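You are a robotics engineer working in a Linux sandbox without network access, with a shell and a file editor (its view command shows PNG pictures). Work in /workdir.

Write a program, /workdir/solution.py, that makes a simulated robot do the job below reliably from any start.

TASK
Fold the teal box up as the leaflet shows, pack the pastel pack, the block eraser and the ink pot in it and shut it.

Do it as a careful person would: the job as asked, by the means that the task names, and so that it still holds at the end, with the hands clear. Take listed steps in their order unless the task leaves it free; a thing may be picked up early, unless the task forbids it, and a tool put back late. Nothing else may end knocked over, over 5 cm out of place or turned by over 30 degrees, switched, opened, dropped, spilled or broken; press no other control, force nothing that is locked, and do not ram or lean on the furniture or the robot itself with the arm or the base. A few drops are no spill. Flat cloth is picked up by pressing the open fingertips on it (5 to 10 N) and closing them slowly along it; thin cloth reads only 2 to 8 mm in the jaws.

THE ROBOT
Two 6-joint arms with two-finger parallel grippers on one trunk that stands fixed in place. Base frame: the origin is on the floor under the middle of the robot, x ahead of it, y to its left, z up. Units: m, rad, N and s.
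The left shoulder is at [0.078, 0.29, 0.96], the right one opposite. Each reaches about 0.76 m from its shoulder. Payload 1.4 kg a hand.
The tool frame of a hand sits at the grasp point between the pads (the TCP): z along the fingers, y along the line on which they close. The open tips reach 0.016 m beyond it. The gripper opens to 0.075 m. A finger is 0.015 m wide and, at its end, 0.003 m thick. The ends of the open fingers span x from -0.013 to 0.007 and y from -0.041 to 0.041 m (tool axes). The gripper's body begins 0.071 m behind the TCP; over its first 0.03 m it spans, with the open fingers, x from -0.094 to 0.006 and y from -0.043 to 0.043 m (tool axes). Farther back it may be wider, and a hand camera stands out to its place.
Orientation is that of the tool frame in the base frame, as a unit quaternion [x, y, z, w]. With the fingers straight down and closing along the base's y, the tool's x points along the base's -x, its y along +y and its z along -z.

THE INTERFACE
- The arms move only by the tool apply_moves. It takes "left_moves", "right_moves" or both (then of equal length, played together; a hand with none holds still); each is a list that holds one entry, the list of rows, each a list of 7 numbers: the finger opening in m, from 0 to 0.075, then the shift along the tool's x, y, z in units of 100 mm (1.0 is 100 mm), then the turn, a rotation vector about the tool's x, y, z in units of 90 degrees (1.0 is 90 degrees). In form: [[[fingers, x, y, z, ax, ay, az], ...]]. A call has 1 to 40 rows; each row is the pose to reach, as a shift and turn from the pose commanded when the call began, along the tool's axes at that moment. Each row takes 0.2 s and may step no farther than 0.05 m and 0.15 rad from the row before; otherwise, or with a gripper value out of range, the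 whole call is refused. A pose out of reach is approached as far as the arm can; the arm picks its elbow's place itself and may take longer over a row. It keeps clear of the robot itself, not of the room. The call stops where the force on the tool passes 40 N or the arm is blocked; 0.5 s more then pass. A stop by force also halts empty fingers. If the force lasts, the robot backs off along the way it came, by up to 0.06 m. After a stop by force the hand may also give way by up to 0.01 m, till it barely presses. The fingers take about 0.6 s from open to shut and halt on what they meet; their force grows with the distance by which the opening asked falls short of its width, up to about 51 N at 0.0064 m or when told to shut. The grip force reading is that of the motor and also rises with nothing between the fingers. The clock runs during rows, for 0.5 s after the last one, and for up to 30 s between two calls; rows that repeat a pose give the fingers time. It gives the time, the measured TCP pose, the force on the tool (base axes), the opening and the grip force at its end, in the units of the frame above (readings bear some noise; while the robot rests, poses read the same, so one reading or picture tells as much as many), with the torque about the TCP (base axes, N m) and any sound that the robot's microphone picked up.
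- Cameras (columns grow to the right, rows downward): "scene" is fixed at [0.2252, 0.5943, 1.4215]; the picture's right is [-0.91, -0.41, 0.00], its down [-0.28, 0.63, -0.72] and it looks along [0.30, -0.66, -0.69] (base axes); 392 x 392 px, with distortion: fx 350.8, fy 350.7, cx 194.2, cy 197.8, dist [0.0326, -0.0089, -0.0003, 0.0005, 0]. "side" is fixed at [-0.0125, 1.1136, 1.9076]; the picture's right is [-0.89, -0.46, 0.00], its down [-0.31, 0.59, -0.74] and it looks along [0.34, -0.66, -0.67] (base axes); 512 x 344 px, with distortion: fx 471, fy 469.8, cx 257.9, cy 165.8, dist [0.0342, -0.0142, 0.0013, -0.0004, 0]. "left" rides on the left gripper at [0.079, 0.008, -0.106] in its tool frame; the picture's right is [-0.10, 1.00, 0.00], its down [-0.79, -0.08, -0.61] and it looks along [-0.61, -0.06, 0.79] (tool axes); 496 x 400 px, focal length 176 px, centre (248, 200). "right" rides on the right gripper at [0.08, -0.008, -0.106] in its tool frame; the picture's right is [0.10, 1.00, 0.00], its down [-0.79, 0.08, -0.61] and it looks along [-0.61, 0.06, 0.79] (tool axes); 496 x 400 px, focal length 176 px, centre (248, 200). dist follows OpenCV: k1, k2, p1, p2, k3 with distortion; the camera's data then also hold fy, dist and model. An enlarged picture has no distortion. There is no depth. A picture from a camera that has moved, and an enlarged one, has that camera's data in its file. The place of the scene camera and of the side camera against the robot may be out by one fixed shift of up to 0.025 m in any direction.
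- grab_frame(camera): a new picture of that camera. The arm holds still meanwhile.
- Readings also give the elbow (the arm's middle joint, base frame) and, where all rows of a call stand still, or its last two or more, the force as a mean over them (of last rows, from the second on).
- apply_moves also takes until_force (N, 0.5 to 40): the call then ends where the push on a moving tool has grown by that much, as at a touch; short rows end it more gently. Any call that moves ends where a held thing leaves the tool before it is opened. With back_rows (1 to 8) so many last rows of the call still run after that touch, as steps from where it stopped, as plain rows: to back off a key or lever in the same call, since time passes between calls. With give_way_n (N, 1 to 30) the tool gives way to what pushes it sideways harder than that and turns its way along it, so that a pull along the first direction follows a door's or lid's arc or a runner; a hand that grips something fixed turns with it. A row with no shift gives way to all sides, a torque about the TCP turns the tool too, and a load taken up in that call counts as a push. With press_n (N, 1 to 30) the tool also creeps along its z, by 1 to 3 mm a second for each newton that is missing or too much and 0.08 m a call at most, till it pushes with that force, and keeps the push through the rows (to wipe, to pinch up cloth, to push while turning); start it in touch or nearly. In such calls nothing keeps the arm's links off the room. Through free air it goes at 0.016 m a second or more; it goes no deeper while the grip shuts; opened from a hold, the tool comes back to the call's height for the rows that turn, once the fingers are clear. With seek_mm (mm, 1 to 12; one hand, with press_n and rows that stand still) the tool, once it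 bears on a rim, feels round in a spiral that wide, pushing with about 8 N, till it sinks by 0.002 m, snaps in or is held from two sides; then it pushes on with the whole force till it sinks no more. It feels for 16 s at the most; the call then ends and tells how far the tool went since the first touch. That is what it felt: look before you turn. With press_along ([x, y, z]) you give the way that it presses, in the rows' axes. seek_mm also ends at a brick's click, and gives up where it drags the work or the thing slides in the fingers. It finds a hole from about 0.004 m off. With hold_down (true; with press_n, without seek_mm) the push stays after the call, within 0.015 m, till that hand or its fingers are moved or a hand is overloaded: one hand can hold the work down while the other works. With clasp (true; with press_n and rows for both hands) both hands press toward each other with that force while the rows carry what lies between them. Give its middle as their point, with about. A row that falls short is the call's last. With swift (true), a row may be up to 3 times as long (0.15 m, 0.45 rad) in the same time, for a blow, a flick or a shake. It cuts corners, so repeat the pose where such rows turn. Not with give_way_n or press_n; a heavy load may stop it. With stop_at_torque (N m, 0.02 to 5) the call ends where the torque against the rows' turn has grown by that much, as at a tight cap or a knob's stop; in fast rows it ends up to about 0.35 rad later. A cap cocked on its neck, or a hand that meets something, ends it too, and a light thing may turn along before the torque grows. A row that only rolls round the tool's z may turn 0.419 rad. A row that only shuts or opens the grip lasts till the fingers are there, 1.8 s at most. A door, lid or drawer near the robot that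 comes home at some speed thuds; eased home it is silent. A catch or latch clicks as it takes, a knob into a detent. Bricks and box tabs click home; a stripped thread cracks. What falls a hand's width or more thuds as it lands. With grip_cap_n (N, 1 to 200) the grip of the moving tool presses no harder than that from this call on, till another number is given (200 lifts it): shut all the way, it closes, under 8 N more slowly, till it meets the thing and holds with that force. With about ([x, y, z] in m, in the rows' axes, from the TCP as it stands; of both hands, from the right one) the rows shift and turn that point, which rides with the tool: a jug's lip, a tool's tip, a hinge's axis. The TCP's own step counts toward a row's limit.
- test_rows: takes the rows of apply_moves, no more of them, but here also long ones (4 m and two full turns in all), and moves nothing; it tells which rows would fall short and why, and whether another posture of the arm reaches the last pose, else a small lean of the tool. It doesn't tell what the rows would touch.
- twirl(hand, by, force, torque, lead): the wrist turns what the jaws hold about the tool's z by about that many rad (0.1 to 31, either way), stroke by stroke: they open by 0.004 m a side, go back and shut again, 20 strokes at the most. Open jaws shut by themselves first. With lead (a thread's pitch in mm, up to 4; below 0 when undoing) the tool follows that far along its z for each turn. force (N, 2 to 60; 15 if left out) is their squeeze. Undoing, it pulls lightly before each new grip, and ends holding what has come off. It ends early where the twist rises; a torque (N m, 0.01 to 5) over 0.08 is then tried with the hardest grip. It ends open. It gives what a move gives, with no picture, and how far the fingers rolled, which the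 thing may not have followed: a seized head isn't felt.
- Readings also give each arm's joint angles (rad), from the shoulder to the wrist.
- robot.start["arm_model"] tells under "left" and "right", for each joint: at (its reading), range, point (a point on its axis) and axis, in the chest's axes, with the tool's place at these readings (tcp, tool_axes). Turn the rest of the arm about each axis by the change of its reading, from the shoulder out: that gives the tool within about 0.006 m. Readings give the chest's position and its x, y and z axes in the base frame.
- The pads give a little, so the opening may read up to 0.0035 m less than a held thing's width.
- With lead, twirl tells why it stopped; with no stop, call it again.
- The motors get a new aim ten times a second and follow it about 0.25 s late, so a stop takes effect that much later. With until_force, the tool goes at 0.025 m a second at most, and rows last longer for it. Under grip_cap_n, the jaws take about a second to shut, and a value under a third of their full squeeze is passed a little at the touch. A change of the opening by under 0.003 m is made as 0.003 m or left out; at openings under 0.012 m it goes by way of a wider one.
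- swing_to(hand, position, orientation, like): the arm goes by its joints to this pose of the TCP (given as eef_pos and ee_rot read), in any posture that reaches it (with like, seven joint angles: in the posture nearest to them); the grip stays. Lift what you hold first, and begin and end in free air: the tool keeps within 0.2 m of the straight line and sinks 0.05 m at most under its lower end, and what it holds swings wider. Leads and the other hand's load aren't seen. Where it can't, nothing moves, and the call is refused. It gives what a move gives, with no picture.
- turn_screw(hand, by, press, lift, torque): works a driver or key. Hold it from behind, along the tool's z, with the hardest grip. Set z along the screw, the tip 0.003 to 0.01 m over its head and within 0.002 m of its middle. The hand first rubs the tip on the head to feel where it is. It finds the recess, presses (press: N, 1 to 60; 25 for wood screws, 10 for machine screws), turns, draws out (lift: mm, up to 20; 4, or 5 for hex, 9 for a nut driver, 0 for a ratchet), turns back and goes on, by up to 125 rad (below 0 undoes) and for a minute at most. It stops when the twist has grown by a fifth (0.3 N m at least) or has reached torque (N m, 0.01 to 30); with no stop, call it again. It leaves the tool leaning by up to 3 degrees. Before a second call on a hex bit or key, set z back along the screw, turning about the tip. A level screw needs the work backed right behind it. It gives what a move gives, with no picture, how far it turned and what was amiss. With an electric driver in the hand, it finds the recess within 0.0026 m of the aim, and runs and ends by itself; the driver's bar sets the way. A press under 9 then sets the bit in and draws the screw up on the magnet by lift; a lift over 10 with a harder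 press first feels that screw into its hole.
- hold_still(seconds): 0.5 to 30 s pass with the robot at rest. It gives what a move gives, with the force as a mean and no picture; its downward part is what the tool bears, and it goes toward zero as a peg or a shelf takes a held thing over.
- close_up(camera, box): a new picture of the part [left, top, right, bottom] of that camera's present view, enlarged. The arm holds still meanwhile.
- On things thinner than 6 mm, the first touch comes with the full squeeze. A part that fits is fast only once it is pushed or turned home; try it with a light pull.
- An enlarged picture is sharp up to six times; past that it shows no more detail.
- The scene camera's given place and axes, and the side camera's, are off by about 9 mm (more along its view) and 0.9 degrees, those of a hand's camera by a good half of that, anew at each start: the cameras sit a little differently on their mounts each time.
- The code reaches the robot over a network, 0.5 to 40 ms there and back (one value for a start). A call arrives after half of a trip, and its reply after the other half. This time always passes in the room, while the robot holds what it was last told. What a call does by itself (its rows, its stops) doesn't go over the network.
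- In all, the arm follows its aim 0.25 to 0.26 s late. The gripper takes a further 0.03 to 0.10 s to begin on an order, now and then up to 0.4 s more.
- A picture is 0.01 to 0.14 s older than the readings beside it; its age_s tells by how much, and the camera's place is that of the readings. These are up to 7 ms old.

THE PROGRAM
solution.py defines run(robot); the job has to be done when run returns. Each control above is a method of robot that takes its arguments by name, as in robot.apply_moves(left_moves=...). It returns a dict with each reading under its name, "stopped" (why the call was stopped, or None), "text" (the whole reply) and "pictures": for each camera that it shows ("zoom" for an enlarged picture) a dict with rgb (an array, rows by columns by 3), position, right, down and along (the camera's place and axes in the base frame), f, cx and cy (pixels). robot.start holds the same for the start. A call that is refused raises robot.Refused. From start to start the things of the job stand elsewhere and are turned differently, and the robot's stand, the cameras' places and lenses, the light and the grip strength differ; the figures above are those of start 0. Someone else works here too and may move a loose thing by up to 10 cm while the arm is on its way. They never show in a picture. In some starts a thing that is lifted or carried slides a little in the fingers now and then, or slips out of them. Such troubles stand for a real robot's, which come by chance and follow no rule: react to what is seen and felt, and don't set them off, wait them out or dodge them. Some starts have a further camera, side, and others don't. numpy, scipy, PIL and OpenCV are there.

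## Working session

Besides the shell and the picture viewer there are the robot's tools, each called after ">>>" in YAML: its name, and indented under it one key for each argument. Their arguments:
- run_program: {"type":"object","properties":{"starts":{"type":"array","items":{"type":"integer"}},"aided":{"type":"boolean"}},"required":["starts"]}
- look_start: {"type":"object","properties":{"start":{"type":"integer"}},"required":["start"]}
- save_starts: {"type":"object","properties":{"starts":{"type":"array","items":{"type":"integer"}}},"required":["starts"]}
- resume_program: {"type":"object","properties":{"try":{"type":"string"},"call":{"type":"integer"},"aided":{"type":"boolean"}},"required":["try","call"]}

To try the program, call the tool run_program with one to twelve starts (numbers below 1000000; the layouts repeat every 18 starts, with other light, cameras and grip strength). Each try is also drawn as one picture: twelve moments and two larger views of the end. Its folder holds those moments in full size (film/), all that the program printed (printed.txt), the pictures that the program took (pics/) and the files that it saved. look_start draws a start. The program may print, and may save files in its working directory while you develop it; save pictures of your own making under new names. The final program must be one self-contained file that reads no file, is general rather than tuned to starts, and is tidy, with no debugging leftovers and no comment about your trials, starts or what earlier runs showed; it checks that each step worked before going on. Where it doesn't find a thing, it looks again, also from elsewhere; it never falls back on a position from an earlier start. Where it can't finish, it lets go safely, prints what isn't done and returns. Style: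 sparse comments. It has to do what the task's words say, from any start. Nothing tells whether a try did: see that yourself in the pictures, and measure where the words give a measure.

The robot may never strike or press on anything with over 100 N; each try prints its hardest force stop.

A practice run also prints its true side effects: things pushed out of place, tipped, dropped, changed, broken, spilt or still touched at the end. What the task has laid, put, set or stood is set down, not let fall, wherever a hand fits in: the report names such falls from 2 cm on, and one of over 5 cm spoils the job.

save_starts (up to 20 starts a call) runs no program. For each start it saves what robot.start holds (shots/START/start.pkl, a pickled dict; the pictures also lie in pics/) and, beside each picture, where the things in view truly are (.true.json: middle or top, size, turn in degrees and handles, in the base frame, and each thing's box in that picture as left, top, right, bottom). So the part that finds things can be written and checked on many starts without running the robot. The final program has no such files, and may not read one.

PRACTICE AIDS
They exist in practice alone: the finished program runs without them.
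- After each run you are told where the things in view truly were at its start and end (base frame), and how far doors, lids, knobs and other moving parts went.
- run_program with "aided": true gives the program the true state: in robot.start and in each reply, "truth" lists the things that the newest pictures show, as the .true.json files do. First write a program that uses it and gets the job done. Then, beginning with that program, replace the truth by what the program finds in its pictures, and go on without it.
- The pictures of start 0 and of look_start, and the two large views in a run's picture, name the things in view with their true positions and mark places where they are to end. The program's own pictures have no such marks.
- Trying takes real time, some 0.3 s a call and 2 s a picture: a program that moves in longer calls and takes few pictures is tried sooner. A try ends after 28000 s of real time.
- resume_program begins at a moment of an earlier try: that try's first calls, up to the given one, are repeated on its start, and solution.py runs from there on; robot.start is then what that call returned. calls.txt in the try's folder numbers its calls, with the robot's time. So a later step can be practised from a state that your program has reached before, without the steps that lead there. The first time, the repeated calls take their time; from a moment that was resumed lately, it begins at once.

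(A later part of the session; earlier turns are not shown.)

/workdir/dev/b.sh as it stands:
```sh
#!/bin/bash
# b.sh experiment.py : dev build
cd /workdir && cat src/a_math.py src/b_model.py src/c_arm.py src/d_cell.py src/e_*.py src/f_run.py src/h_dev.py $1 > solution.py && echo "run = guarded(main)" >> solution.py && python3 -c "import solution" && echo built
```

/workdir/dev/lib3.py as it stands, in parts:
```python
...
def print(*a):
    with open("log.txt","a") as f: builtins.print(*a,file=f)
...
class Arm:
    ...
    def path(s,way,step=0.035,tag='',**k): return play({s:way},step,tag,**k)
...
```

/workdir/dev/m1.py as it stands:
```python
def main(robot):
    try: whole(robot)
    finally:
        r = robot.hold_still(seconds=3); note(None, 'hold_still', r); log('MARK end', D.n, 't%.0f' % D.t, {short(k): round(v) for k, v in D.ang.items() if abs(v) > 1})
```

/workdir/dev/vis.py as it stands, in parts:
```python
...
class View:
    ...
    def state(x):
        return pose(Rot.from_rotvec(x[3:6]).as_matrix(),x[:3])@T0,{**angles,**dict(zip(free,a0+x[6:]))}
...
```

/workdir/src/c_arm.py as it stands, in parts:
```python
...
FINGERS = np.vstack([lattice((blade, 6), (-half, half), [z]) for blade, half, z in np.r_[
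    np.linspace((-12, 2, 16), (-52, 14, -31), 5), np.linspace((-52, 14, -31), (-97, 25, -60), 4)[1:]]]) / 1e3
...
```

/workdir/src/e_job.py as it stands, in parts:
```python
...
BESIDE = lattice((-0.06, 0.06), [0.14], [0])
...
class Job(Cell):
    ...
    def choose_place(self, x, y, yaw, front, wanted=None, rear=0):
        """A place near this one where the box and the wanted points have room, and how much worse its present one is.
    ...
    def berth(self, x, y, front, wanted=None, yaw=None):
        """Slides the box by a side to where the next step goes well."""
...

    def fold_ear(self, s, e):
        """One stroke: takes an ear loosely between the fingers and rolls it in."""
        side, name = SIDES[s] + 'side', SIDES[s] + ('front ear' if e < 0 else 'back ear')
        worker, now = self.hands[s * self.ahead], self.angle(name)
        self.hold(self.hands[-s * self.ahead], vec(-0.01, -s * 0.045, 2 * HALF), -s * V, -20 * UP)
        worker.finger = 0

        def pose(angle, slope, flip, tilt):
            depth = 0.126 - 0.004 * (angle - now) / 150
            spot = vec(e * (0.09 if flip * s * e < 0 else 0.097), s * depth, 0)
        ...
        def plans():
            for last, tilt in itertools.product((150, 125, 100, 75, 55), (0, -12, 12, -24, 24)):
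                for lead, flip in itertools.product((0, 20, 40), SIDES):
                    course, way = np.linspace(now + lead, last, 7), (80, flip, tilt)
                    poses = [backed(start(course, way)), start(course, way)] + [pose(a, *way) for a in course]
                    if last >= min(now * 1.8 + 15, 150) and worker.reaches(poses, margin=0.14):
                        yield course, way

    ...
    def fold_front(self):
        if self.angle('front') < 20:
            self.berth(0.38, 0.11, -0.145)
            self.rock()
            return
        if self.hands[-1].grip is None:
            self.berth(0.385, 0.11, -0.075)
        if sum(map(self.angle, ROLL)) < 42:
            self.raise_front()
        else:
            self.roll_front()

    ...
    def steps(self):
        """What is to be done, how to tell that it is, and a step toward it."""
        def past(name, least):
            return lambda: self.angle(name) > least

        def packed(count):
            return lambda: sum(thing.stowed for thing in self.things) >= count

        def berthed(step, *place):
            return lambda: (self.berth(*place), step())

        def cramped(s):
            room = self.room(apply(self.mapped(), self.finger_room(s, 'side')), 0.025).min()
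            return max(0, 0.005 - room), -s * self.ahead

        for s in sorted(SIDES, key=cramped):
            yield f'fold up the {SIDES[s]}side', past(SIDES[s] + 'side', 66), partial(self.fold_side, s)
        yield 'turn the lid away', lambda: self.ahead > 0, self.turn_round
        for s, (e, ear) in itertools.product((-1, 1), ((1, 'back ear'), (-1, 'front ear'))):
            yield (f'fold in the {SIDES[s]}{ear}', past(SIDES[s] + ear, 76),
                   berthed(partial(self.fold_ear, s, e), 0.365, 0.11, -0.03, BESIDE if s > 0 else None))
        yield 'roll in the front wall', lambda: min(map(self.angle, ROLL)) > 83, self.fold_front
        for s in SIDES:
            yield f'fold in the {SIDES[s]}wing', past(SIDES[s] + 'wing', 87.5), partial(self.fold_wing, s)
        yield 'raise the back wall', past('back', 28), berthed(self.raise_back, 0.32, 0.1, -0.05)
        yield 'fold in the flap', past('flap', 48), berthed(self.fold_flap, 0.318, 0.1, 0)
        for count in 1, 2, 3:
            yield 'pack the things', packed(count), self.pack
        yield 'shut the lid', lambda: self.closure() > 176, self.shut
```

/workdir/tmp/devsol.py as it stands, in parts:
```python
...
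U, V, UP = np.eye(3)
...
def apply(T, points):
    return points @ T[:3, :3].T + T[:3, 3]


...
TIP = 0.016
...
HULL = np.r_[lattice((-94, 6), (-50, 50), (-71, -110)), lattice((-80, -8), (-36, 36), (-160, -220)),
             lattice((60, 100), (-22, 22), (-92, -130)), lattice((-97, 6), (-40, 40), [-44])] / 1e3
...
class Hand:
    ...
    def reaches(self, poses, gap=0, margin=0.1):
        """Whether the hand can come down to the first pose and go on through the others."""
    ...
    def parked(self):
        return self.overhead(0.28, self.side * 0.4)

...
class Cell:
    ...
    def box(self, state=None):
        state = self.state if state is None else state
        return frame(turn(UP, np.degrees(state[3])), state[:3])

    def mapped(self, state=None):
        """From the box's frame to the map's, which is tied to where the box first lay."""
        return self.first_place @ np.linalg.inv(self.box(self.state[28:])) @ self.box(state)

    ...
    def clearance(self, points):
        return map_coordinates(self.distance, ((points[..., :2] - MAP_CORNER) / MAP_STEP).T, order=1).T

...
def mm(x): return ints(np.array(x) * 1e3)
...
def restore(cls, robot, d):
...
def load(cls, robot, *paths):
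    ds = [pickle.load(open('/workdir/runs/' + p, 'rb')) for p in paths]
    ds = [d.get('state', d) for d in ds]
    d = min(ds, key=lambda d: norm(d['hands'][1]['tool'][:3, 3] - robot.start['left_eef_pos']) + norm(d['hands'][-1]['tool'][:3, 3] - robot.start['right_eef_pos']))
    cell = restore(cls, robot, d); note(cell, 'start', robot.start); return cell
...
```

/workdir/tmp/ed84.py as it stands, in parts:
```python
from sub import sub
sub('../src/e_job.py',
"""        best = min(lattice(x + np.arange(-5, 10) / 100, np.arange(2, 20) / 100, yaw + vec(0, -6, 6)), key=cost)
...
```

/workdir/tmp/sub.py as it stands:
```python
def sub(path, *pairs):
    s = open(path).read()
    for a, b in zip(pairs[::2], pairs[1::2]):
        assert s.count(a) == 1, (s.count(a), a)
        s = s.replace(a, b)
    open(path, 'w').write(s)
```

>>> run_program:
  starts: [192,210,228,246,264,282]
  aided: true

```text
start 192: the program ran to its end; ended at 1117 s after 591 calls; force stops 0; side effects: none; picture: runs/083_start192/film.png
truly, at the start (base frame, m): teal box middle [0.433, 0.058, 0.742], turned 87.0 degrees; pastel pack middle [0.268, -0.112, 0.748], turned 77.0 degrees; teal box inside top [0.432, 0.058, 0.743], turned 87.0 degrees; block eraser middle [0.353, -0.169, 0.748], turned 7.0 degrees; ink pot middle [0.378, -0.236, 0.755], turned 95.0 degrees; teal box lid middle [0.267, 0.068, 0.742], turned to 0.1 degrees (shut 90.0, open 0.0); teal box left lid wing middle [0.258, -0.045, 0.742], turned to 0.0 degrees (shut 90.0, open 0.0); teal box back wall middle [0.348, 0.063, 0.742], turned to -0.0 degrees (shut 90.0, open 0.0); teal box lid flap middle [0.191, 0.073, 0.742], turned to -0.0 degrees (shut 90.0, open 0.0); teal box left back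 ear middle [0.341, -0.06, 0.742], turned to 0.0 degrees (shut 90.0, open 0.0); teal box right lid wing middle [0.272, 0.181, 0.742], turned to 0.0 degrees (shut 90.0, open 0.0); teal box left side middle [0.426, -0.065, 0.742], turned to -0.0 degrees (shut 90.0, open 0.0); teal box right back ear middle [0.356, 0.186, 0.742], turned to 0.0 degrees (shut 90.0, open 0.0); teal box left front ear middle [0.514, -0.07, 0.742], turned to -0.0 degrees (shut 90.0, open 0.0); teal box right side middle [0.441, 0.181, 0.742], turned to -0.0 degrees (shut 90.0, open 0.0); teal box front wall middle [0.519, 0.053, 0.742], turned to -0.1 degrees (shut 90.0, open 0.0)
truly, at the end (base frame, m): teal box middle [0.366, 0.091, 0.741], turned -88.0 degrees; pastel pack middle [0.366, 0.042, 0.751], turned 92.0 degrees; teal box inside top [0.367, 0.091, 0.743], turned -88.0 degrees; block eraser middle [0.358, 0.105, 0.751], turned -88.0 degrees; ink pot middle [0.358, 0.147, 0.758], turned -179.0 degrees; folded red t-shirt middle [0.332, 0.337, 0.771], turned -98.0 degrees; folded red t-shirt middle [0.348, 0.363, 0.75], turned -98.0 degrees; painting t-shirt middle [0.417, 0.574, 0.766], its own corners (two of the hem, then the upper outer ends) [[0.435, 0.566, 0.741], [0.401, 0.625, 0.741], [0.379, 0.661, 0.745], [0.483, 0.501, 0.741]], the middle of its top edge [0.417, 0.689, 0.741], 24% lying open; teal box left side middle [0.363, 0.192, 0.763], turned to 89.2 degrees (shut 90.0, open 0.0); teal box left lid wing middle [0.367, 0.188, 0.768], turned to 89.8 degrees (shut 90.0, open 0.0); teal box left front ear middle [0.303, 0.164, 0.763], turned to 89.5 degrees (shut 90.0, open 0.0); teal box left back ear middle [0.425, 0.17, 0.763], turned to 89.3 degrees (shut 90.0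, open 0.0); teal box wall top middle [0.305, 0.089, 0.785], turned to 84.7 degrees (shut 90.0, open 0.0); teal box lid middle [0.373, 0.091, 0.784], turned to 93.2 degrees (shut 90.0, open 0.0); teal box lid flap middle [0.313, 0.089, 0.767], turned to 86.3 degrees (shut 90.0, open 0.0); teal box inner wall middle [0.308, 0.089, 0.764], turned to 94.3 degrees (shut 90.0, open 0.0)
truly, parts that move: teal box lid turns from 90 (shut) to 0 (open) degrees: 0.1 at the start, -0.5 to 93.2 on the way, 93.2 at the end; teal box left lid wing turns from 90 (shut) to 0 (open) degrees: 0 at the start, 0 to 152.7 on the way, 89.8 at the end; teal box back wall turns from 90 (shut) to 0 (open) degrees: -0 at the start, -0.7 to 90.6 on the way, 87.1 at the end; teal box lid flap turns from 90 (shut) to 0 (open) degrees: -0 at the start, -0 to 121.4 on the way, 86.3 at the end; teal box left back ear turns from 90 (shut) to 0 (open) degrees: 0 at the start, -2.6 to 143.5 on the way, 89.3 at the end; teal box right lid wing turns from 90 (shut) to 0 (open) degrees: 0 at the start, 0 to 156.8 on the way, 93.1 at the end; teal box left side turns from 90 (shut) to 0 (open) degrees: -0 at the start, -0 to 135.6 on the way, 89.2 at the end; teal box right back ear turns from 90 (shut) to 0 (open) degrees: 0 at the start, -1.6 to 144.9 on the way, 89.3 at the end
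The box is folded, packed and shut.

start 210: the program ran to its end; ended at 1158 s after 590 calls; force stops 0; side effects: none; picture: runs/083_start210/film.png
truly, at the start (base frame, m): teal box middle [0.433, 0.058, 0.742], turned 87.0 degrees; pastel pack middle [0.268, -0.112, 0.748], turned 77.0 degrees; teal box inside top [0.432, 0.058, 0.743], turned 87.0 degrees; block eraser middle [0.353, -0.169, 0.748], turned 7.0 degrees; ink pot middle [0.378, -0.236, 0.755], turned 95.0 degrees; teal box lid middle [0.267, 0.068, 0.742], turned to 0.1 degrees (shut 90.0, open 0.0); teal box back wall middle [0.348, 0.063, 0.742], turned to -0.0 degrees (shut 90.0, open 0.0); teal box left lid wing middle [0.258, -0.045, 0.742], turned to 0.0 degrees (shut 90.0, open 0.0); teal box lid flap middle [0.191, 0.073, 0.742], turned to -0.0 degrees (shut 90.0, open 0.0); teal box left back ear middle [0.341, -0.06, 0.742], turned to 0.0 degrees (shut 90.0, open 0.0); teal box right lid wing middle [0.272, 0.181, 0.742], turned to 0.0 degrees (shut 90.0, open 0.0); teal box right back ear middle [0.356, 0.186, 0.742], turned to 0.0 degrees (shut 90.0, open 0.0); teal box left side middle [0.426, -0.065, 0.742], turned to -0.0 degrees (shut 90.0, open 0.0); teal box right side middle [0.441, 0.181, 0.742], turned to -0.0 degrees (shut 90.0, open 0.0); teal box front wall middle [0.519, 0.053, 0.742], turned to -0.1 degrees (shut 90.0, open 0.0); teal box left front ear middle [0.514, -0.07, 0.742], turned to -0.0 degrees (shut 90.0, open 0.0)
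truly, at the end (base frame, m): teal box middle [0.367, 0.091, 0.741], turned -90.0 degrees; pastel pack middle [0.368, 0.043, 0.751], turned 92.0 degrees; teal box inside top [0.368, 0.091, 0.743], turned -90.0 degrees; block eraser middle [0.359, 0.102, 0.751], turned -89.0 degrees; ink pot middle [0.354, 0.137, 0.758], turned 180.0 degrees; folded red t-shirt middle [0.33, 0.339, 0.771], turned -97.0 degrees; folded red t-shirt middle [0.35, 0.358, 0.75], turned -98.0 degrees; painting t-shirt middle [0.417, 0.574, 0.766], its own corners (two of the hem, then the upper outer ends) [[0.435, 0.566, 0.741], [0.401, 0.625, 0.741], [0.379, 0.661, 0.745], [0.483, 0.501, 0.741]], the middle of its top edge [0.417, 0.689, 0.741], 24% lying open; teal box left side middle [0.366, 0.192, 0.763], turned to 89.1 degrees (shut 90.0, open 0.0); teal box left lid wing middle [0.37, 0.188, 0.769], turned to 90.1 degrees (shut 90.0, open 0.0); teal box left front ear middle [0.305, 0.165, 0.763], turned to 89.5 degrees (shut 90.0, open 0.0); teal box left back ear middle [0.427, 0.168, 0.763], turned to 89.3 degrees (shut 90.0, open 0.0); teal box wall top middle [0.306, 0.09, 0.785], turned to 81.3 degrees (shut 90.0, open 0.0); teal box lid flap middle [0.314, 0.09, 0.768], turned to 87.0 degrees (shut 90.0, open 0.0); teal box lid middle [0.374, 0.091, 0.785], turned to 92.4 degrees (shut 90.0, open 0.0); teal box inner wall middle [0.309, 0.09, 0.764], turned to 97.7 degrees (shut 90.0, open 0.0)
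truly, parts that move: teal box lid turns from 90 (shut) to 0 (open) degrees: 0.1 at the start, -0.4 to 92.5 on the way, 92.4 at the end; teal box back wall turns from 90 (shut) to 0 (open) degrees: -0 at the start, -1.1 to 90.6 on the way, 87 at the end; teal box left lid wing turns from 90 (shut) to 0 (open) degrees: 0 at the start, 0 to 151.5 on the way, 90.1 at the end; teal box lid flap turns from 90 (shut) to 0 (open) degrees: -0 at the start, -0 to 116.8 on the way, 87 at the end; teal box left back ear turns from 90 (shut) to 0 (open) degrees: 0 at the start, -0.3 to 145.3 on the way, 89.3 at the end; teal box right lid wing turns from 90 (shut) to 0 (open) degrees: 0 at the start, 0 to 160.1 on the way, 95.5 at the end; teal box right back ear turns from 90 (shut) to 0 (open) degrees: 0 at the start, -1.5 to 145.7 on the way, 89.3 at the end; teal box left side turns from 90 (shut) to 0 (open) degrees: -0 at the start, -0 to 134.2 on the way, 89.1 at the end
The box is folded, packed and shut.

start 228: the program ran to its end; ended at 1035 s after 523 calls; force stops 0; side effects: none; picture: runs/083_start228/film.png
truly, at the start (base frame, m): teal box middle [0.433, 0.058, 0.742], turned 87.0 degrees; pastel pack middle [0.268, -0.112, 0.748], turned 77.0 degrees; teal box inside top [0.432, 0.058, 0.743], turned 87.0 degrees; block eraser middle [0.353, -0.169, 0.748], turned 7.0 degrees; ink pot middle [0.378, -0.236, 0.755], turned 95.0 degrees; teal box lid middle [0.267, 0.068, 0.742], turned to 0.1 degrees (shut 90.0, open 0.0); teal box lid flap middle [0.191, 0.073, 0.742], turned to -0.0 degrees (shut 90.0, open 0.0); teal box back wall middle [0.348, 0.063, 0.742], turned to -0.0 degrees (shut 90.0, open 0.0); teal box left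 lid wing middle [0.258, -0.045, 0.742], turned to 0.0 degrees (shut 90.0, open 0.0); teal box right lid wing middle [0.272, 0.181, 0.742], turned to 0.0 degrees (shut 90.0, open 0.0); teal box left back ear middle [0.341, -0.06, 0.742], turned to 0.0 degrees (shut 90.0, open 0.0); teal box right back ear middle [0.356, 0.186, 0.742], turned to 0.0 degrees (shut 90.0, open 0.0); teal box left side middle [0.426, -0.065, 0.742], turned to -0.0 degrees (shut 90.0, open 0.0); teal box right side middle [0.441, 0.181, 0.742], turned to -0.0 degrees (shut 90.0, open 0.0); teal box front wall middle [0.519, 0.053, 0.742], turned to -0.1 degrees (shut 90.0, open 0.0); folded red t-shirt middle [0.345, 0.32, 0.771], turned -89.0 degrees
truly, at the end (base frame, m): teal box middle [0.367, 0.091, 0.741], turned -89.0 degrees; pastel pack middle [0.356, 0.051, 0.751], turned -179.0 degrees; teal box inside top [0.368, 0.091, 0.743], turned -89.0 degrees; block eraser middle [0.352, 0.125, 0.751], turned -89.0 degrees; ink pot middle [0.405, 0.092, 0.758], turned 92.0 degrees; folded red t-shirt middle [0.32, 0.326, 0.771], turned -83.0 degrees; folded red t-shirt middle [0.34, 0.33, 0.75], turned -86.0 degrees; painting t-shirt middle [0.417, 0.574, 0.766], its own corners (two of the hem, then the upper outer ends) [[0.435, 0.566, 0.741], [0.401, 0.625, 0.741], [0.379, 0.661, 0.745], [0.483, 0.501, 0.741]], the middle of its top edge [0.417, 0.689, 0.741], 24% lying open; teal box left side middle [0.364, 0.192, 0.763], turned to 90.5 degrees (shut 90.0, open 0.0); teal box left lid wing middle [0.369, 0.187, 0.768], turned to 91.1 degrees (shut 90.0, open 0.0); teal box left front ear middle [0.304, 0.163, 0.763], turned to 89.6 degrees (shut 90.0, open 0.0); teal box left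 back ear middle [0.426, 0.169, 0.763], turned to 89.4 degrees (shut 90.0, open 0.0); teal box wall top middle [0.306, 0.089, 0.785], turned to 85.1 degrees (shut 90.0, open 0.0); teal box lid middle [0.374, 0.091, 0.784], turned to 93.6 degrees (shut 90.0, open 0.0); teal box lid flap middle [0.314, 0.089, 0.766], turned to 85.9 degrees (shut 90.0, open 0.0); teal box inner wall middle [0.31, 0.089, 0.764], turned to 93.9 degrees (shut 90.0, open 0.0)
truly, parts that move: teal box lid turns from 90 (shut) to 0 (open) degrees: 0.1 at the start, -0.5 to 93.6 on the way, 93.6 at the end; teal box lid flap turns from 90 (shut) to 0 (open) degrees: -0 at the start, -0 to 116.9 on the way, 85.9 at the end; teal box back wall turns from 90 (shut) to 0 (open) degrees: -0 at the start, -1.1 to 90.6 on the way, 87.1 at the end; teal box left lid wing turns from 90 (shut) to 0 (open) degrees: 0 at the start, 0 to 160.2 on the way, 91.1 at the end; teal box right lid wing turns from 90 (shut) to 0 (open) degrees: 0 at the start, 0 to 153 on the way, 90.8 at the end; teal box left back ear turns from 90 (shut) to 0 (open) degrees: 0 at the start, -1.3 to 146.9 on the way, 89.4 at the end; teal box right back ear turns from 90 (shut) to 0 (open) degrees: 0 at the start, -1.4 to 146.2 on the way, 89.3 at the end; teal box left side turns from 90 (shut) to 0 (open) degrees: -0 at the start, -0 to 134.9 on the way, 90.5 at the end
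The box is folded, packed and shut.

start 246: the program ran to its end; ended at 1201 s after 620 calls; force stops 0; side effects: none; picture: runs/083_start246/film.png
truly, at the start (base frame, m): teal box middle [0.433, 0.058, 0.742], turned 87.0 degrees; pastel pack middle [0.268, -0.112, 0.748], turned 77.0 degrees; teal box inside top [0.432, 0.058, 0.743], turned 87.0 degrees; block eraser middle [0.353, -0.169, 0.748], turned 7.0 degrees; ink pot middle [0.378, -0.236, 0.755], turned 95.0 degrees; teal box lid middle [0.267, 0.068, 0.742], turned to 0.1 degrees (shut 90.0, open 0.0); teal box back wall middle [0.348, 0.063, 0.742], turned to -0.0 degrees (shut 90.0, open 0.0); teal box lid flap middle [0.191, 0.073, 0.742], turned to -0.0 degrees (shut 90.0, open 0.0); teal box left lid wing middle [0.258, -0.045, 0.742], turned to 0.0 degrees (shut 90.0, open 0.0); teal box left back ear middle [0.341, -0.06, 0.742], turned to 0.0 degrees (shut 90.0, open 0.0); teal box right lid wing middle [0.272, 0.181, 0.742], turned to 0.0 degrees (shut 90.0, open 0.0); teal box left side middle [0.426, -0.065, 0.742], turned to -0.0 degrees (shut 90.0, open 0.0); teal box right back ear middle [0.356, 0.186, 0.742], turned to 0.0 degrees (shut 90.0, open 0.0); teal box left front ear middle [0.514, -0.07, 0.742], turned to -0.0 degrees (shut 90.0, open 0.0); teal box right side middle [0.441, 0.181, 0.742], turned to -0.0 degrees (shut 90.0, open 0.0); teal box front wall middle [0.519, 0.053, 0.742], turned to -0.1 degrees (shut 90.0, open 0.0)
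truly, at the end (base frame, m): teal box middle [0.366, 0.089, 0.741], turned -89.0 degrees; pastel pack middle [0.363, 0.041, 0.751], turned 90.0 degrees; teal box inside top [0.368, 0.089, 0.743], turned -89.0 degrees; block eraser middle [0.355, 0.096, 0.751], turned -89.0 degrees; ink pot middle [0.354, 0.14, 0.758], turned -179.0 degrees; folded red t-shirt middle [0.336, 0.324, 0.771], turned -88.0 degrees; folded red t-shirt middle [0.352, 0.37, 0.75], turned -90.0 degrees; painting t-shirt middle [0.417, 0.574, 0.766], its own corners (two of the hem, then the upper outer ends) [[0.435, 0.566, 0.741], [0.401, 0.625, 0.741], [0.379, 0.661, 0.745], [0.483, 0.501, 0.741]], the middle of its top edge [0.417, 0.689, 0.741], 24% lying open; teal box left side middle [0.364, 0.191, 0.763], turned to 89.4 degrees (shut 90.0, open 0.0); teal box left lid wing middle [0.369, 0.186, 0.768], turned to 90.6 degrees (shut 90.0, open 0.0); teal box left front ear middle [0.304, 0.162, 0.763], turned to 89.5 degrees (shut 90.0, open 0.0); teal box left back ear middle [0.426, 0.167, 0.763], turned to 89.3 degrees (shut 90.0, open 0.0); teal box wall top middle [0.305, 0.088, 0.785], turned to 82.9 degrees (shut 90.0, open 0.0); teal box lid middle [0.373, 0.089, 0.784], turned to 93.5 degrees (shut 90.0, open 0.0); teal box lid flap middle [0.313, 0.088, 0.766], turned to 86.0 degrees (shut 90.0, open 0.0); teal box inner wall middle [0.309, 0.088, 0.764], turned to 96.1 degrees (shut 90.0, open 0.0)
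truly, parts that move: teal box lid turns from 90 (shut) to 0 (open) degrees: 0.1 at the start, -0.6 to 93.5 on the way, 93.5 at the end; teal box back wall turns from 90 (shut) to 0 (open) degrees: -0 at the start, -0.8 to 90.6 on the way, 87.1 at the end; teal box lid flap turns from 90 (shut) to 0 (open) degrees: -0 at the start, -0 to 123 on the way, 86 at the end; teal box left lid wing turns from 90 (shut) to 0 (open) degrees: 0 at the start, 0 to 163.3 on the way, 90.6 at the end; teal box left back ear turns from 90 (shut) to 0 (open) degrees: 0 at the start, -2.2 to 146.5 on the way, 89.3 at the end; teal box right lid wing turns from 90 (shut) to 0 (open) degrees: 0 at the start, 0 to 162.2 on the way, 96.4 at the end; teal box left side turns from 90 (shut) to 0 (open) degrees: -0 at the start, -0 to 135.4 on the way, 89.4 at the end; teal box right back ear turns from 90 (shut) to 0 (open) degrees: 0 at the start, -1.1 to 146 on the way, 89.4 at the end
The box is folded, packed and shut.

start 264: the program ran to its end; ended at 1074 s after 526 calls; force stops 0; side effects: none; picture: runs/083_start264/film.png
truly, at the start (base frame, m): teal box middle [0.433, 0.058, 0.742], turned 87.0 degrees; pastel pack middle [0.268, -0.112, 0.748], turned 77.0 degrees; teal box inside top [0.432, 0.058, 0.743], turned 87.0 degrees; block eraser middle [0.353, -0.169, 0.748], turned 7.0 degrees; ink pot middle [0.378, -0.236, 0.755], turned 95.0 degrees; teal box lid middle [0.267, 0.068, 0.742], turned to 0.1 degrees (shut 90.0, open 0.0); teal box lid flap middle [0.191, 0.073, 0.742], turned to -0.0 degrees (shut 90.0, open 0.0); teal box back wall middle [0.348, 0.063, 0.742], turned to -0.0 degrees (shut 90.0, open 0.0); teal box left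 lid wing middle [0.258, -0.045, 0.742], turned to 0.0 degrees (shut 90.0, open 0.0); teal box right lid wing middle [0.272, 0.181, 0.742], turned to 0.0 degrees (shut 90.0, open 0.0); teal box left back ear middle [0.341, -0.06, 0.742], turned to 0.0 degrees (shut 90.0, open 0.0); teal box right back ear middle [0.356, 0.186, 0.742], turned to 0.0 degrees (shut 90.0, open 0.0); teal box left side middle [0.426, -0.065, 0.742], turned to -0.0 degrees (shut 90.0, open 0.0); teal box right side middle [0.441, 0.181, 0.742], turned to -0.0 degrees (shut 90.0, open 0.0); folded red t-shirt middle [0.345, 0.32, 0.771], turned -89.0 degrees; teal box front wall middle [0.519, 0.053, 0.742], turned to -0.1 degrees (shut 90.0, open 0.0)
truly, at the end (base frame, m): teal box middle [0.365, 0.1, 0.741], turned -90.0 degrees; pastel pack middle [0.359, 0.05, 0.751], turned 90.0 degrees; teal box inside top [0.367, 0.1, 0.743], turned -90.0 degrees; block eraser middle [0.352, 0.107, 0.751], turned -106.0 degrees; ink pot middle [0.361, 0.152, 0.758], turned 180.0 degrees; folded red t-shirt middle [0.34, 0.342, 0.771], turned -101.0 degrees; folded red t-shirt middle [0.352, 0.335, 0.75], turned -92.0 degrees; painting t-shirt middle [0.417, 0.574, 0.766], its own corners (two of the hem, then the upper outer ends) [[0.435, 0.566, 0.741], [0.401, 0.625, 0.741], [0.379, 0.661, 0.745], [0.483, 0.501, 0.741]], the middle of its top edge [0.417, 0.689, 0.741], 24% lying open; teal box left lid wing middle [0.369, 0.197, 0.77], turned to 90.2 degrees (shut 90.0, open 0.0); teal box left side middle [0.365, 0.201, 0.763], turned to 89.4 degrees (shut 90.0, open 0.0); teal box left front ear middle [0.304, 0.174, 0.763], turned to 89.5 degrees (shut 90.0, open 0.0); teal box left back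 ear middle [0.426, 0.177, 0.763], turned to 89.3 degrees (shut 90.0, open 0.0); teal box wall top middle [0.304, 0.1, 0.785], turned to 86.2 degrees (shut 90.0, open 0.0); teal box lid flap middle [0.312, 0.1, 0.77], turned to 87.7 degrees (shut 90.0, open 0.0); teal box lid middle [0.372, 0.1, 0.786], turned to 91.5 degrees (shut 90.0, open 0.0); teal box front wall middle [0.301, 0.1, 0.763], turned to 89.3 degrees (shut 90.0, open 0.0)
truly, parts that move: teal box lid turns from 90 (shut) to 0 (open) degrees: 0.1 at the start, -0.5 to 91.5 on the way, 91.5 at the end; teal box lid flap turns from 90 (shut) to 0 (open) degrees: -0 at the start, -0 to 118.4 on the way, 87.7 at the end; teal box back wall turns from 90 (shut) to 0 (open) degrees: -0 at the start, -0.8 to 90.6 on the way, 86.9 at the end; teal box left lid wing turns from 90 (shut) to 0 (open) degrees: 0 at the start, 0 to 156.7 on the way, 90.2 at the end; teal box right lid wing turns from 90 (shut) to 0 (open) degrees: 0 at the start, 0 to 157.4 on the way, 93.8 at the end; teal box left back ear turns from 90 (shut) to 0 (open) degrees: 0 at the start, -2.9 to 145.9 on the way, 89.3 at the end; teal box right back ear turns from 90 (shut) to 0 (open) degrees: 0 at the start, -2 to 144.8 on the way, 89.3 at the end; teal box left side turns from 90 (shut) to 0 (open) degrees: -0 at the start, -0 to 135.8 on the way, 89.4 at the end
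The box is folded, packed and shut.

start 282: the program ran to its end; ended at 1132 s after 552 calls; force stops 0; side effects: none; picture: runs/083_start282/film.png
truly, at the start (base frame, m): teal box middle [0.433, 0.058, 0.742], turned 87.0 degrees; pastel pack middle [0.268, -0.112, 0.748], turned 77.0 degrees; teal box inside top [0.432, 0.058, 0.743], turned 87.0 degrees; block eraser middle [0.353, -0.169, 0.748], turned 7.0 degrees; ink pot middle [0.378, -0.236, 0.755], turned 95.0 degrees; teal box lid middle [0.267, 0.068, 0.742], turned to 0.1 degrees (shut 90.0, open 0.0); teal box lid flap middle [0.191, 0.073, 0.742], turned to -0.0 degrees (shut 90.0, open 0.0); teal box back wall middle [0.348, 0.063, 0.742], turned to -0.0 degrees (shut 90.0, open 0.0); teal box left lid wing middle [0.258, -0.044, 0.742], turned to 0.0 degrees (shut 90.0, open 0.0); teal box right lid wing middle [0.271, 0.181, 0.742], turned to 0.0 degrees (shut 90.0, open 0.0); teal box left back ear middle [0.341, -0.06, 0.742], turned to 0.0 degrees (shut 90.0, open 0.0); teal box right back ear middle [0.356, 0.186, 0.742], turned to 0.0 degrees (shut 90.0, open 0.0); teal box left side middle [0.426, -0.065, 0.742], turned to -0.0 degrees (shut 90.0, open 0.0); teal box right side middle [0.441, 0.181, 0.742], turned to -0.0 degrees (shut 90.0, open 0.0); teal box front wall middle [0.519, 0.053, 0.742], turned to -0.1 degrees (shut 90.0, open 0.0); folded red t-shirt middle [0.345, 0.32, 0.771], turned -89.0 degrees
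truly, at the end (base frame, m): teal box middle [0.365, 0.098, 0.741], turned -90.0 degrees; pastel pack middle [0.361, 0.049, 0.751], turned 91.0 degrees; teal box inside top [0.367, 0.098, 0.743], turned -90.0 degrees; block eraser middle [0.349, 0.103, 0.751], turned -105.0 degrees; ink pot middle [0.36, 0.152, 0.758], turned -179.0 degrees; folded red t-shirt middle [0.34, 0.333, 0.771], turned -87.0 degrees; folded red t-shirt middle [0.353, 0.331, 0.75], turned -90.0 degrees; painting t-shirt middle [0.417, 0.574, 0.766], its own corners (two of the hem, then the upper outer ends) [[0.435, 0.566, 0.741], [0.401, 0.625, 0.741], [0.379, 0.661, 0.745], [0.483, 0.501, 0.741]], the middle of its top edge [0.416, 0.689, 0.741], 24% lying open; teal box left side middle [0.364, 0.2, 0.763], turned to 89.3 degrees (shut 90.0, open 0.0); teal box left lid wing middle [0.369, 0.195, 0.769], turned to 90.5 degrees (shut 90.0, open 0.0); teal box left front ear middle [0.304, 0.173, 0.763], turned to 89.5 degrees (shut 90.0, open 0.0); teal box left back ear middle [0.426, 0.176, 0.763], turned to 89.3 degrees (shut 90.0, open 0.0); teal box wall top middle [0.304, 0.098, 0.785], turned to 86.6 degrees (shut 90.0, open 0.0); teal box lid middle [0.372, 0.098, 0.785], turned to 92.8 degrees (shut 90.0, open 0.0); teal box lid flap middle [0.312, 0.098, 0.768], turned to 86.6 degrees (shut 90.0, open 0.0); teal box front wall middle [0.301, 0.098, 0.763], turned to 89.3 degrees (shut 90.0, open 0.0)
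truly, parts that move: teal box lid turns from 90 (shut) to 0 (open) degrees: 0.1 at the start, -0.6 to 92.8 on the way, 92.8 at the end; teal box lid flap turns from 90 (shut) to 0 (open) degrees: -0 at the start, -0 to 117 on the way, 86.6 at the end; teal box back wall turns from 90 (shut) to 0 (open) degrees: -0 at the start, -0.6 to 90.6 on the way, 87 at the end; teal box left lid wing turns from 90 (shut) to 0 (open) degrees: 0 at the start, 0 to 154 on the way, 90.5 at the end; teal box right lid wing turns from 90 (shut) to 0 (open) degrees: 0 at the start, 0 to 152.3 on the way, 90.3 at the end; teal box left back ear turns from 90 (shut) to 0 (open) degrees: 0 at the start, -2.4 to 146.2 on the way, 89.3 at the end; teal box right back ear turns from 90 (shut) to 0 (open) degrees: 0 at the start, -1.2 to 145 on the way, 89.3 at the end; teal box left side turns from 90 (shut) to 0 (open) degrees: -0 at the start, -0 to 135.6 on the way, 89.3 at the end
The box is folded, packed and shut.
```

```bash
cd /workdir && cp tmp/final_080.py solution.py && for s in 192 210 246 228; do echo == $s; grep -hE '^berth|^swing|MOVED shirt|^MARK|carried' runs/083_start$s/log.txt | sed -E 's/\{.*//; s/ e-?[0-9]+,-?[0-9]+,-?[0-9]+ f/ f/; s/(MOVED shirt [-0-9,]+).*/\1/' | cut -c1-110 | tr '\n' ';' | sed 's/MARK/\nMARK/g' | grep -E 'berth|MOVED'; echo; done
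```

```text
== 192
MARK 00 67 t96 ;berth 420,40 174.0 gain 0.023;76 carried r@3,116,29 f0,1,1 g2 | box 0.428 0.047 175 t0;
MARK 01 113 t183 ;berth 410,110 201.0 gain 0.085;120 carried l@59,-162,28 f0,0,1 g2 | box 0.419 0.115 -159 t0 MOVED shirt -6,7,2;swing 405,50/225 388,40/240 371,40/255 357,40/270 346,40/285 336,40/300 325,40/315 322,50/330 322,80/345 322,6;131 carried l@28,-63,28 f0,0,0 g2 | box 0.334 0.063 1 t1 LS 95 front 1;
MARK 02 133 t222 ;berth 322,110 0.0 gain 0.033;141 carried l@4,152,27 f0,1,1 g2 | box 0.331 0.110 1 t0;
MARK 03 157 t266 ;berth 322,110 0.0 gain 0.021;167 carried l@-2,99,27 f0,-1,-9 g2 | MOVED shirt 0,-26,1;169 look l 162 0.82 LS 86(80) | MOVED shirt 3,14,-4;berth 322,110 0.0 gain 0.021;179 carried l@1,104,29 f0,1,1 g2 | box 0.334 0.112 2 t0 MOVED shirt -4,-7,4;181 look l 180 0.90 LS 85(81) | MOVED shirt 4,14,-5;berth 322,110 0.0 gain 0.037;210 carried l@-1,99,29 f0,0,2 g2 | box 0.331 0.111 1 t0 MOVED shirt -3,-8,5;212 look l 205 0.93 LS 84(81) | MOVED shirt 1,10,-2;
MARK 04 226 t375 ;berth 322,60 0.0 gain 0.137;236 carried l@-4,55,28 f0,-1,1 g2 | box 0.328 0.065 1 t0 MOVED shirt -1,-11,1;
MARK 05 263 t447 ;269 rolled l@-55,65,34 f1,-2,-3 g4 | MOVED shirt -15,3,-18;273 look l 314 0.87 | MOVED shirt 9,7,3;
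MARK 06 284 t496 ;berth 330,110 0.0 gain 0.021;296 carried l@-6,152,27 f0,0,1 g2 | box 0.332 0.110 1 t1 MOVED shirt -1,5,3;298 look l 229 0.87 | box 0.332 0.110 1 t0 MOVED shirt 0,8,0;
MARK 07 353 t612 ;berth 312,90 -6.0 gain 0.085;360 carried l@-7,79,26 f0,0,1 g2 | box 0.318 0.094 -4 t0;
MARK 11 471 t865 ;berth 365,90 0.0 gain 0.053;480 carried l@55,99,28 f0,0,1 g2 | box 0.368 0.091 0 t0;

== 210
MARK 00 63 t91 ;berth 420,40 174.0 gain 0.027;72 carried r@1,119,28 f0,1,0 g2 | box 0.429 0.044 175 t0 LS 81;
MARK 01 110 t176 ;berth 410,110 201.0 gain 0.089;120 carried l@63,-163,28 f0,0,1 g2 | box 0.419 0.112 -160 t0 MOVED shirt -4,4,1;swing 395,80/210 405,50/225 388,40/240 371,40/255 357,50/270 346,40/285 336,50/300 325,40/315 322,50/330 322,8;129 carried l@28,-67,31 f0,0,-1 g2 | box 0.331 0.068 0 t2 MOVED shirt -2,8,2;
MARK 02 131 t216 ;berth 325,110 0.0 gain 0.026;139 carried l@2,151,27 f0,0,1 g2 | box 0.334 0.112 1 t0;
MARK 04 174 t305 ;berth 325,60 0.0 gain 0.117;187 carried l@1,57,21 f0,-2,-5 g2 | box 0.335 0.065 2 t0 MOVED shirt -10,-7,5;berth 325,60 0.0 gain 0.024;212 carried l@-2,104,27 f0,0,0 g2 | box 0.331 0.064 1 t0 LS 80;
MARK 05 228 t408 ;234 rolled l@-54,67,34 f1,-2,-3 g5 | MOVED shirt -24,0,-29;238 look l 319 0.87 RS 78(74) | MOVED shirt 27,4,10;
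MARK 06 249 t461 ;berth 330,110 0.0 gain 0.033;274 carried l@-1,140,27 f0,1,1 g2 | box 0.336 0.115 0 t0;276 look l 245 0.86 RS 69(64) LBE 88(86) | MOVED shirt -2,12,3;
MARK 07 331 t622 ;berth 312,90 -6.0 gain 0.076;340 carried l@-2,72,28 f0,-1,1 g2 | box 0.321 0.096 -4 t0;
MARK 08 378 t709 ;berth 312,90 0.0 gain 0.020;386 carried l@-11,97,26 f0,-1,1 g2 | box 0.314 0.093 0 t0;
MARK 11 474 t916 ;berth 365,90 0.0 gain 0.066;482 carried l@67,100,27 f0,0,1 g2 | box 0.373 0.091 1 t1;

== 246
MARK 00 62 t91 ;berth 420,40 174.0 gain 0.031;70 carried r@2,116,27 f0,1,1 g2 | box 0.430 0.048 175 t0;
MARK 01 108 t171 ;berth 410,100 201.0 gain 0.086;119 carried l@65,-152,25 f0,-1,1 g2 | box 0.418 0.106 -159 t0;swing 405,50/225 388,40/240 371,40/255 357,50/270 346,40/285 336,50/300 325,40/315 322,50/330 322,80/345 322,6;130 carried l@28,-69,30 f0,0,-1 g2 | box 0.329 0.060 0 t1 MOVED shirt -2,5,2;
MARK 02 132 t215 ;berth 325,110 0.0 gain 0.036;141 carried l@4,158,28 f0,1,1 g2 | box 0.332 0.110 1 t1;
MARK 04 176 t303 ;berth 322,60 0.0 gain 0.112;189 carried l@1,47,13 f0,-3,-11 g2 | box 0.336 0.056 2 t1 MOVED shirt 0,-13,-3;berth 322,60 0.0 gain 0.025;197 carried l@-5,109,26 f0,0,0 g2 | box 0.329 0.060 2 t0;
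MARK 06 245 t440 ;berth 330,110 0.0 gain 0.042;253 carried l@6,156,25 f0,1,1 g2 | box 0.334 0.110 1 t0 MOVED shirt 0,6,0;255 look l 252 0.89 | MOVED shirt 0,14,0;berth 335,110 0.0 gain 0.029;314 carried l@-4,110,26 f0,0,-1 g2 | box 0.343 0.118 1 t1 MOVED shirt -5,-17,0;316 look l 253 0.91 | box 0.343 0.118 1 t0 MOVED shirt 1,18,-1;
MARK 07 379 t685 ;berth 312,90 -6.0 gain 0.119;385 carried l@-16,74,27 f0,-1,0 g2 | box 0.321 0.098 -4 t0 MOVED shirt -3,-9,3;berth 312,90 -6.0 gain 0.033;412 carried l@2,93,26 f0,0,1 g2 | box 0.320 0.092 -5 t0;
MARK 08 431 t789 ;berth 312,90 0.0 gain 0.021;457 carried l@-11,103,25 f0,0,1 g2 | box 0.316 0.093 0 t0;
MARK 11 505 t958 ;berth 365,90 0.0 gain 0.070;515 carried l@61,96,27 f0,0,1 g2 | box 0.368 0.092 1 t0;

== 228
MARK 00 63 t91 ;berth 430,40 174.0 gain 0.023;70 carried r@-3,112,28 f0,0,0 g2 | box 0.434 0.053 176 t0;
MARK 01 107 t171 ;berth 410,100 201.0 gain 0.090;113 carried l@69,-152,26 f0,-1,2 g2 | box 0.414 0.110 -159 t0 MOVED shirt -4,5,1;swing 405,40/225 388,40/240 371,40/255 357,40/270 346,40/285 336,40/300 325,40/315 322,50/330 322,80/345 322,6;122 carried l@23,-72,30 f-1,0,0 g2 | box 0.328 0.070 0 t1 MOVED pack 0,-4,-1 LS 98 front 1 top 1;
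MARK 02 124 t210 ;berth 325,110 0.0 gain 0.029;130 carried l@-2,152,27 f0,0,0 g2 | box 0.331 0.113 1 t0;132 look l 193 0.90 LS 83(80) RS 83(80) | MOVED shirt 0,4,0;
MARK 04 168 t300 ;berth 325,60 0.0 gain 0.111;180 carried l@-1,55,31 f0,-4,-8 g2 | box 0.331 0.067 1 t0 MOVED shirt 1,-20,0;
MARK 05 207 t375 ;212 rolled l@-53,67,35 f1,-2,-4 g6 | MOVED shirt -32,0,-15;216 look l 309 0.84 RS 78(74) | MOVED shirt 27,-5,10;
MARK 06 226 t426 ;berth 330,110 0.0 gain 0.033;235 carried l@-6,153,27 f0,1,1 g2 | box 0.335 0.111 1 t1 MOVED shirt -2,14,1;237 look l 210 0.88 RS 78(74) LBE 90(87) | box 0.335 0.111 1 t0 MOVED shirt 0,10,0;
MARK 07 297 t550 ;berth 312,90 -6.0 gain 0.084;308 carried l@-1,88,32 f0,-2,-7 g2 | box 0.320 0.105 -5 t0 MOVED shirt -15,-2,9;
MARK 08 345 t639 ;berth 312,90 0.0 gain 0.026;353 carried l@-10,92,27 f0,0,1 g2 | box 0.317 0.095 1 t1;
MARK 11 420 t813 ;berth 365,90 0.0 gain 0.063;428 carried l@58,102,26 f1,0,1 g2 | box 0.372 0.095 2 t1 LS 90;
```

View /workdir/runs/083_start246/film.png

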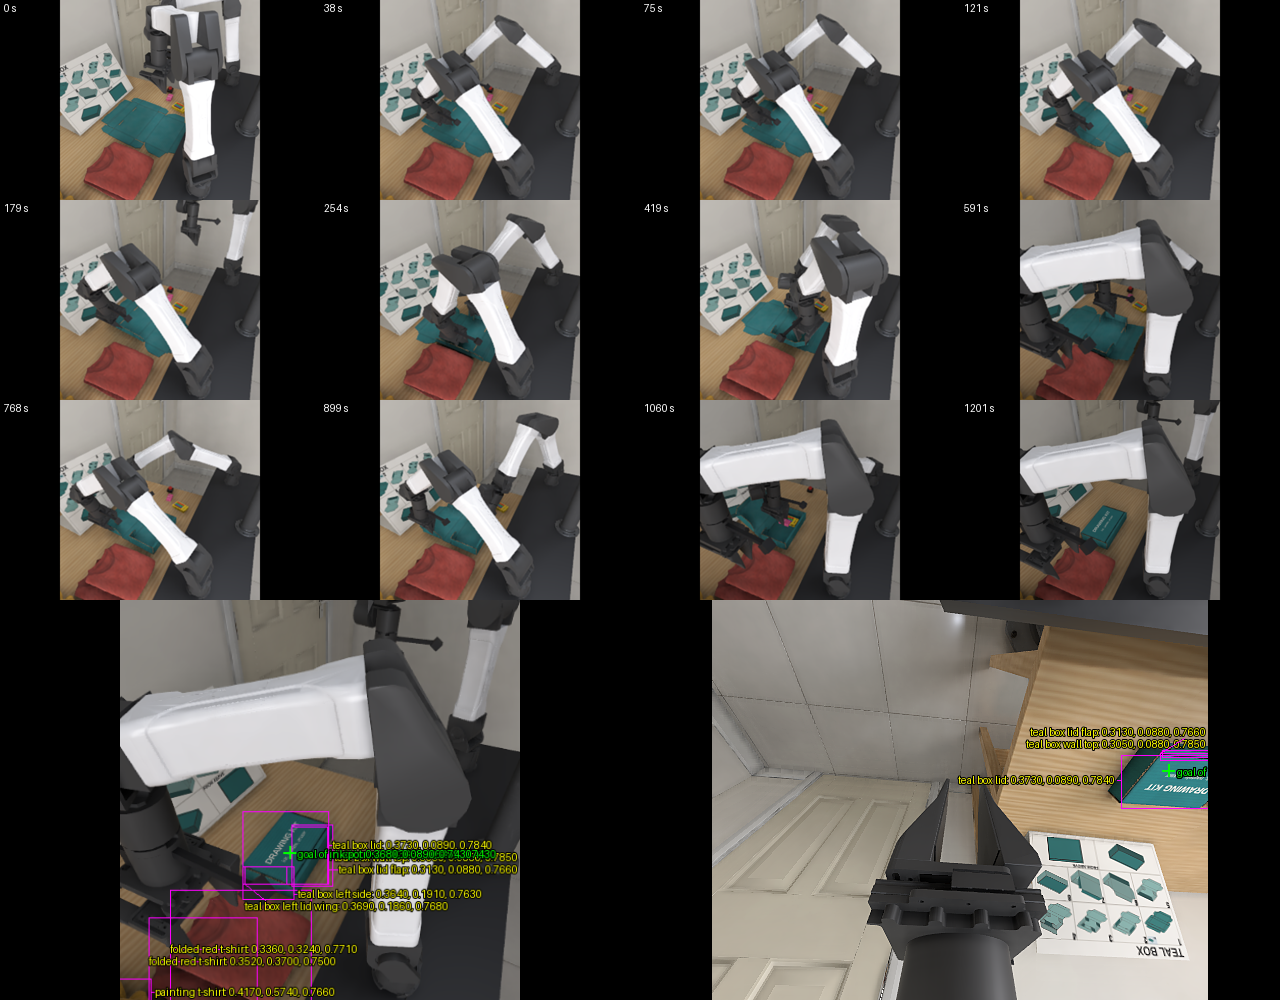

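```bash
cd /workdir/tmp && cat > ed85.py <<'E'
from sub import sub
sub('../src/e_job.py',
"""0.365, 0.11, -0.03, BESIDE if s > 0 else None))""", """0.365, 0.11, -0.03, BESIDE))""",
"""self.berth(0.38, 0.11, -0.145)""", """self.berth(0.38, 0.11, -0.145, BESIDE)""",
"""self.berth(0.385, 0.11, -0.075)""", """self.berth(0.385, 0.11, -0.075, BESIDE)""",
"""                    if last >= min(now * 1.8 + 15, 150) and worker.reaches(poses, margin=0.14):
""",
"""                    useful = last >= min(now * 1.8 + 15, 150)
                    if useful and (self.setbacks or not self.skims(poses)) and worker.reaches(poses, margin=0.14):
""",
"""    def fold_ear(self, s, e):
""",
"""    def skims(self, poses):
        \"\"\"Whether a hand's body would pass low over one of the big things round the box.\"\"\"
        points = np.vstack([p + (HULL - TIP * UP) @ R.T for p, R in poses])
        return ((points[:, 2] < 0.06) & (self.clearance(apply(self.mapped(), points)) < 0.015)).any()

    def fold_ear(self, s, e):
""")
E
python3 ed85.py && cd .. && dev/b.sh dev/m1.py && cp solution.py tmp/devsol.py && cat > tmp/k12.py <<'E'
import sys, pickle, glob, os; sys.path.insert(0, '/workdir/tmp')
import devsol as S
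from devsol import *
S.say = lambda *a: None
class Done(Exception): pass
def stop(*a, **k): raise Done
def one(d):
    n = int(d.split('start')[1]); out = '%d L%d' % (n, n % 18)
    for mark_, s, e in ('02', -1, 1), ('03', -1, -1), ('04', 1, 1), ('05', 1, -1):
        res = []
        for sb in 1, 0:
            j = restore(Job, None, pickle.load(open(d + '/state_%s.pkl' % mark_, 'rb'))); j.setbacks = sb
            j.hold = lambda *a: None; j.straddle = stop; j.hands[-s].aim = j.hands[-s].parked()
            if n % 18 in (6, 12): j.state[:2] = j.choose_place(0.365, 0.11, 0, -0.03, BESIDE)[0][:2]
            S.log = lambda *a: res.append(' '.join(map(str, a[2:])))
            try: j.fold_ear(s, e)
            except Done: pass
            except Trouble: res.append('none')
        if res[0] != res[1] or 'none' in res: out += ' | %d,%d %s -> %s' % (s, e, *res)
    j = restore(Job, None, pickle.load(open(d + '/state_06.pkl', 'rb')))
    a, b = j.choose_place(0.38, 0.11, 0, -0.145)[0], j.choose_place(0.38, 0.11, 0, -0.145, BESIDE)[0]
    if (a != b).any(): out += ' front %s -> %s' % (mm(a[:2]), mm(b[:2]))
    return out
from multiprocessing import Pool
for o in Pool(6).map(one, sorted(glob.glob('/workdir/runs/07[89]_start*') + glob.glob('/workdir/runs/083_start2[12]*') + glob.glob('/workdir/runs/081_start168'))):
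    if len(o) > 8: print(o)
E
python3 tmp/k12.py
```

```text
built
120 L12 | 1,-1 0,100 (80, -1, 24) -> 0,75 (80, -1, 0) front 330,110 -> 330,60
132 L6 | 1,-1 0,100 (80, -1, 24) -> 0,75 (80, -1, 0) front 380,110 -> 380,70
135 L9 front 380,80 -> 380,70
138 L12 | 1,-1 0,100 (80, -1, 24) -> 0,75 (80, -1, 0) front 330,110 -> 330,60
168 L6 | 1,-1 0,100 (80, -1, 24) -> 0,75 (80, -1, 0) front 380,110 -> 380,70
210 L12 front 330,110 -> 330,60
228 L12 | 1,-1 0,100 (80, -1, 24) -> 0,75 (80, -1, 0) front 330,110 -> 330,60
```

```bash
cd /workdir
python3 dev/final.py tmp/final_next.py && dev/b.sh dev/m1.py
```

```text
unused [] []
1944 lines; long: 0
built
```

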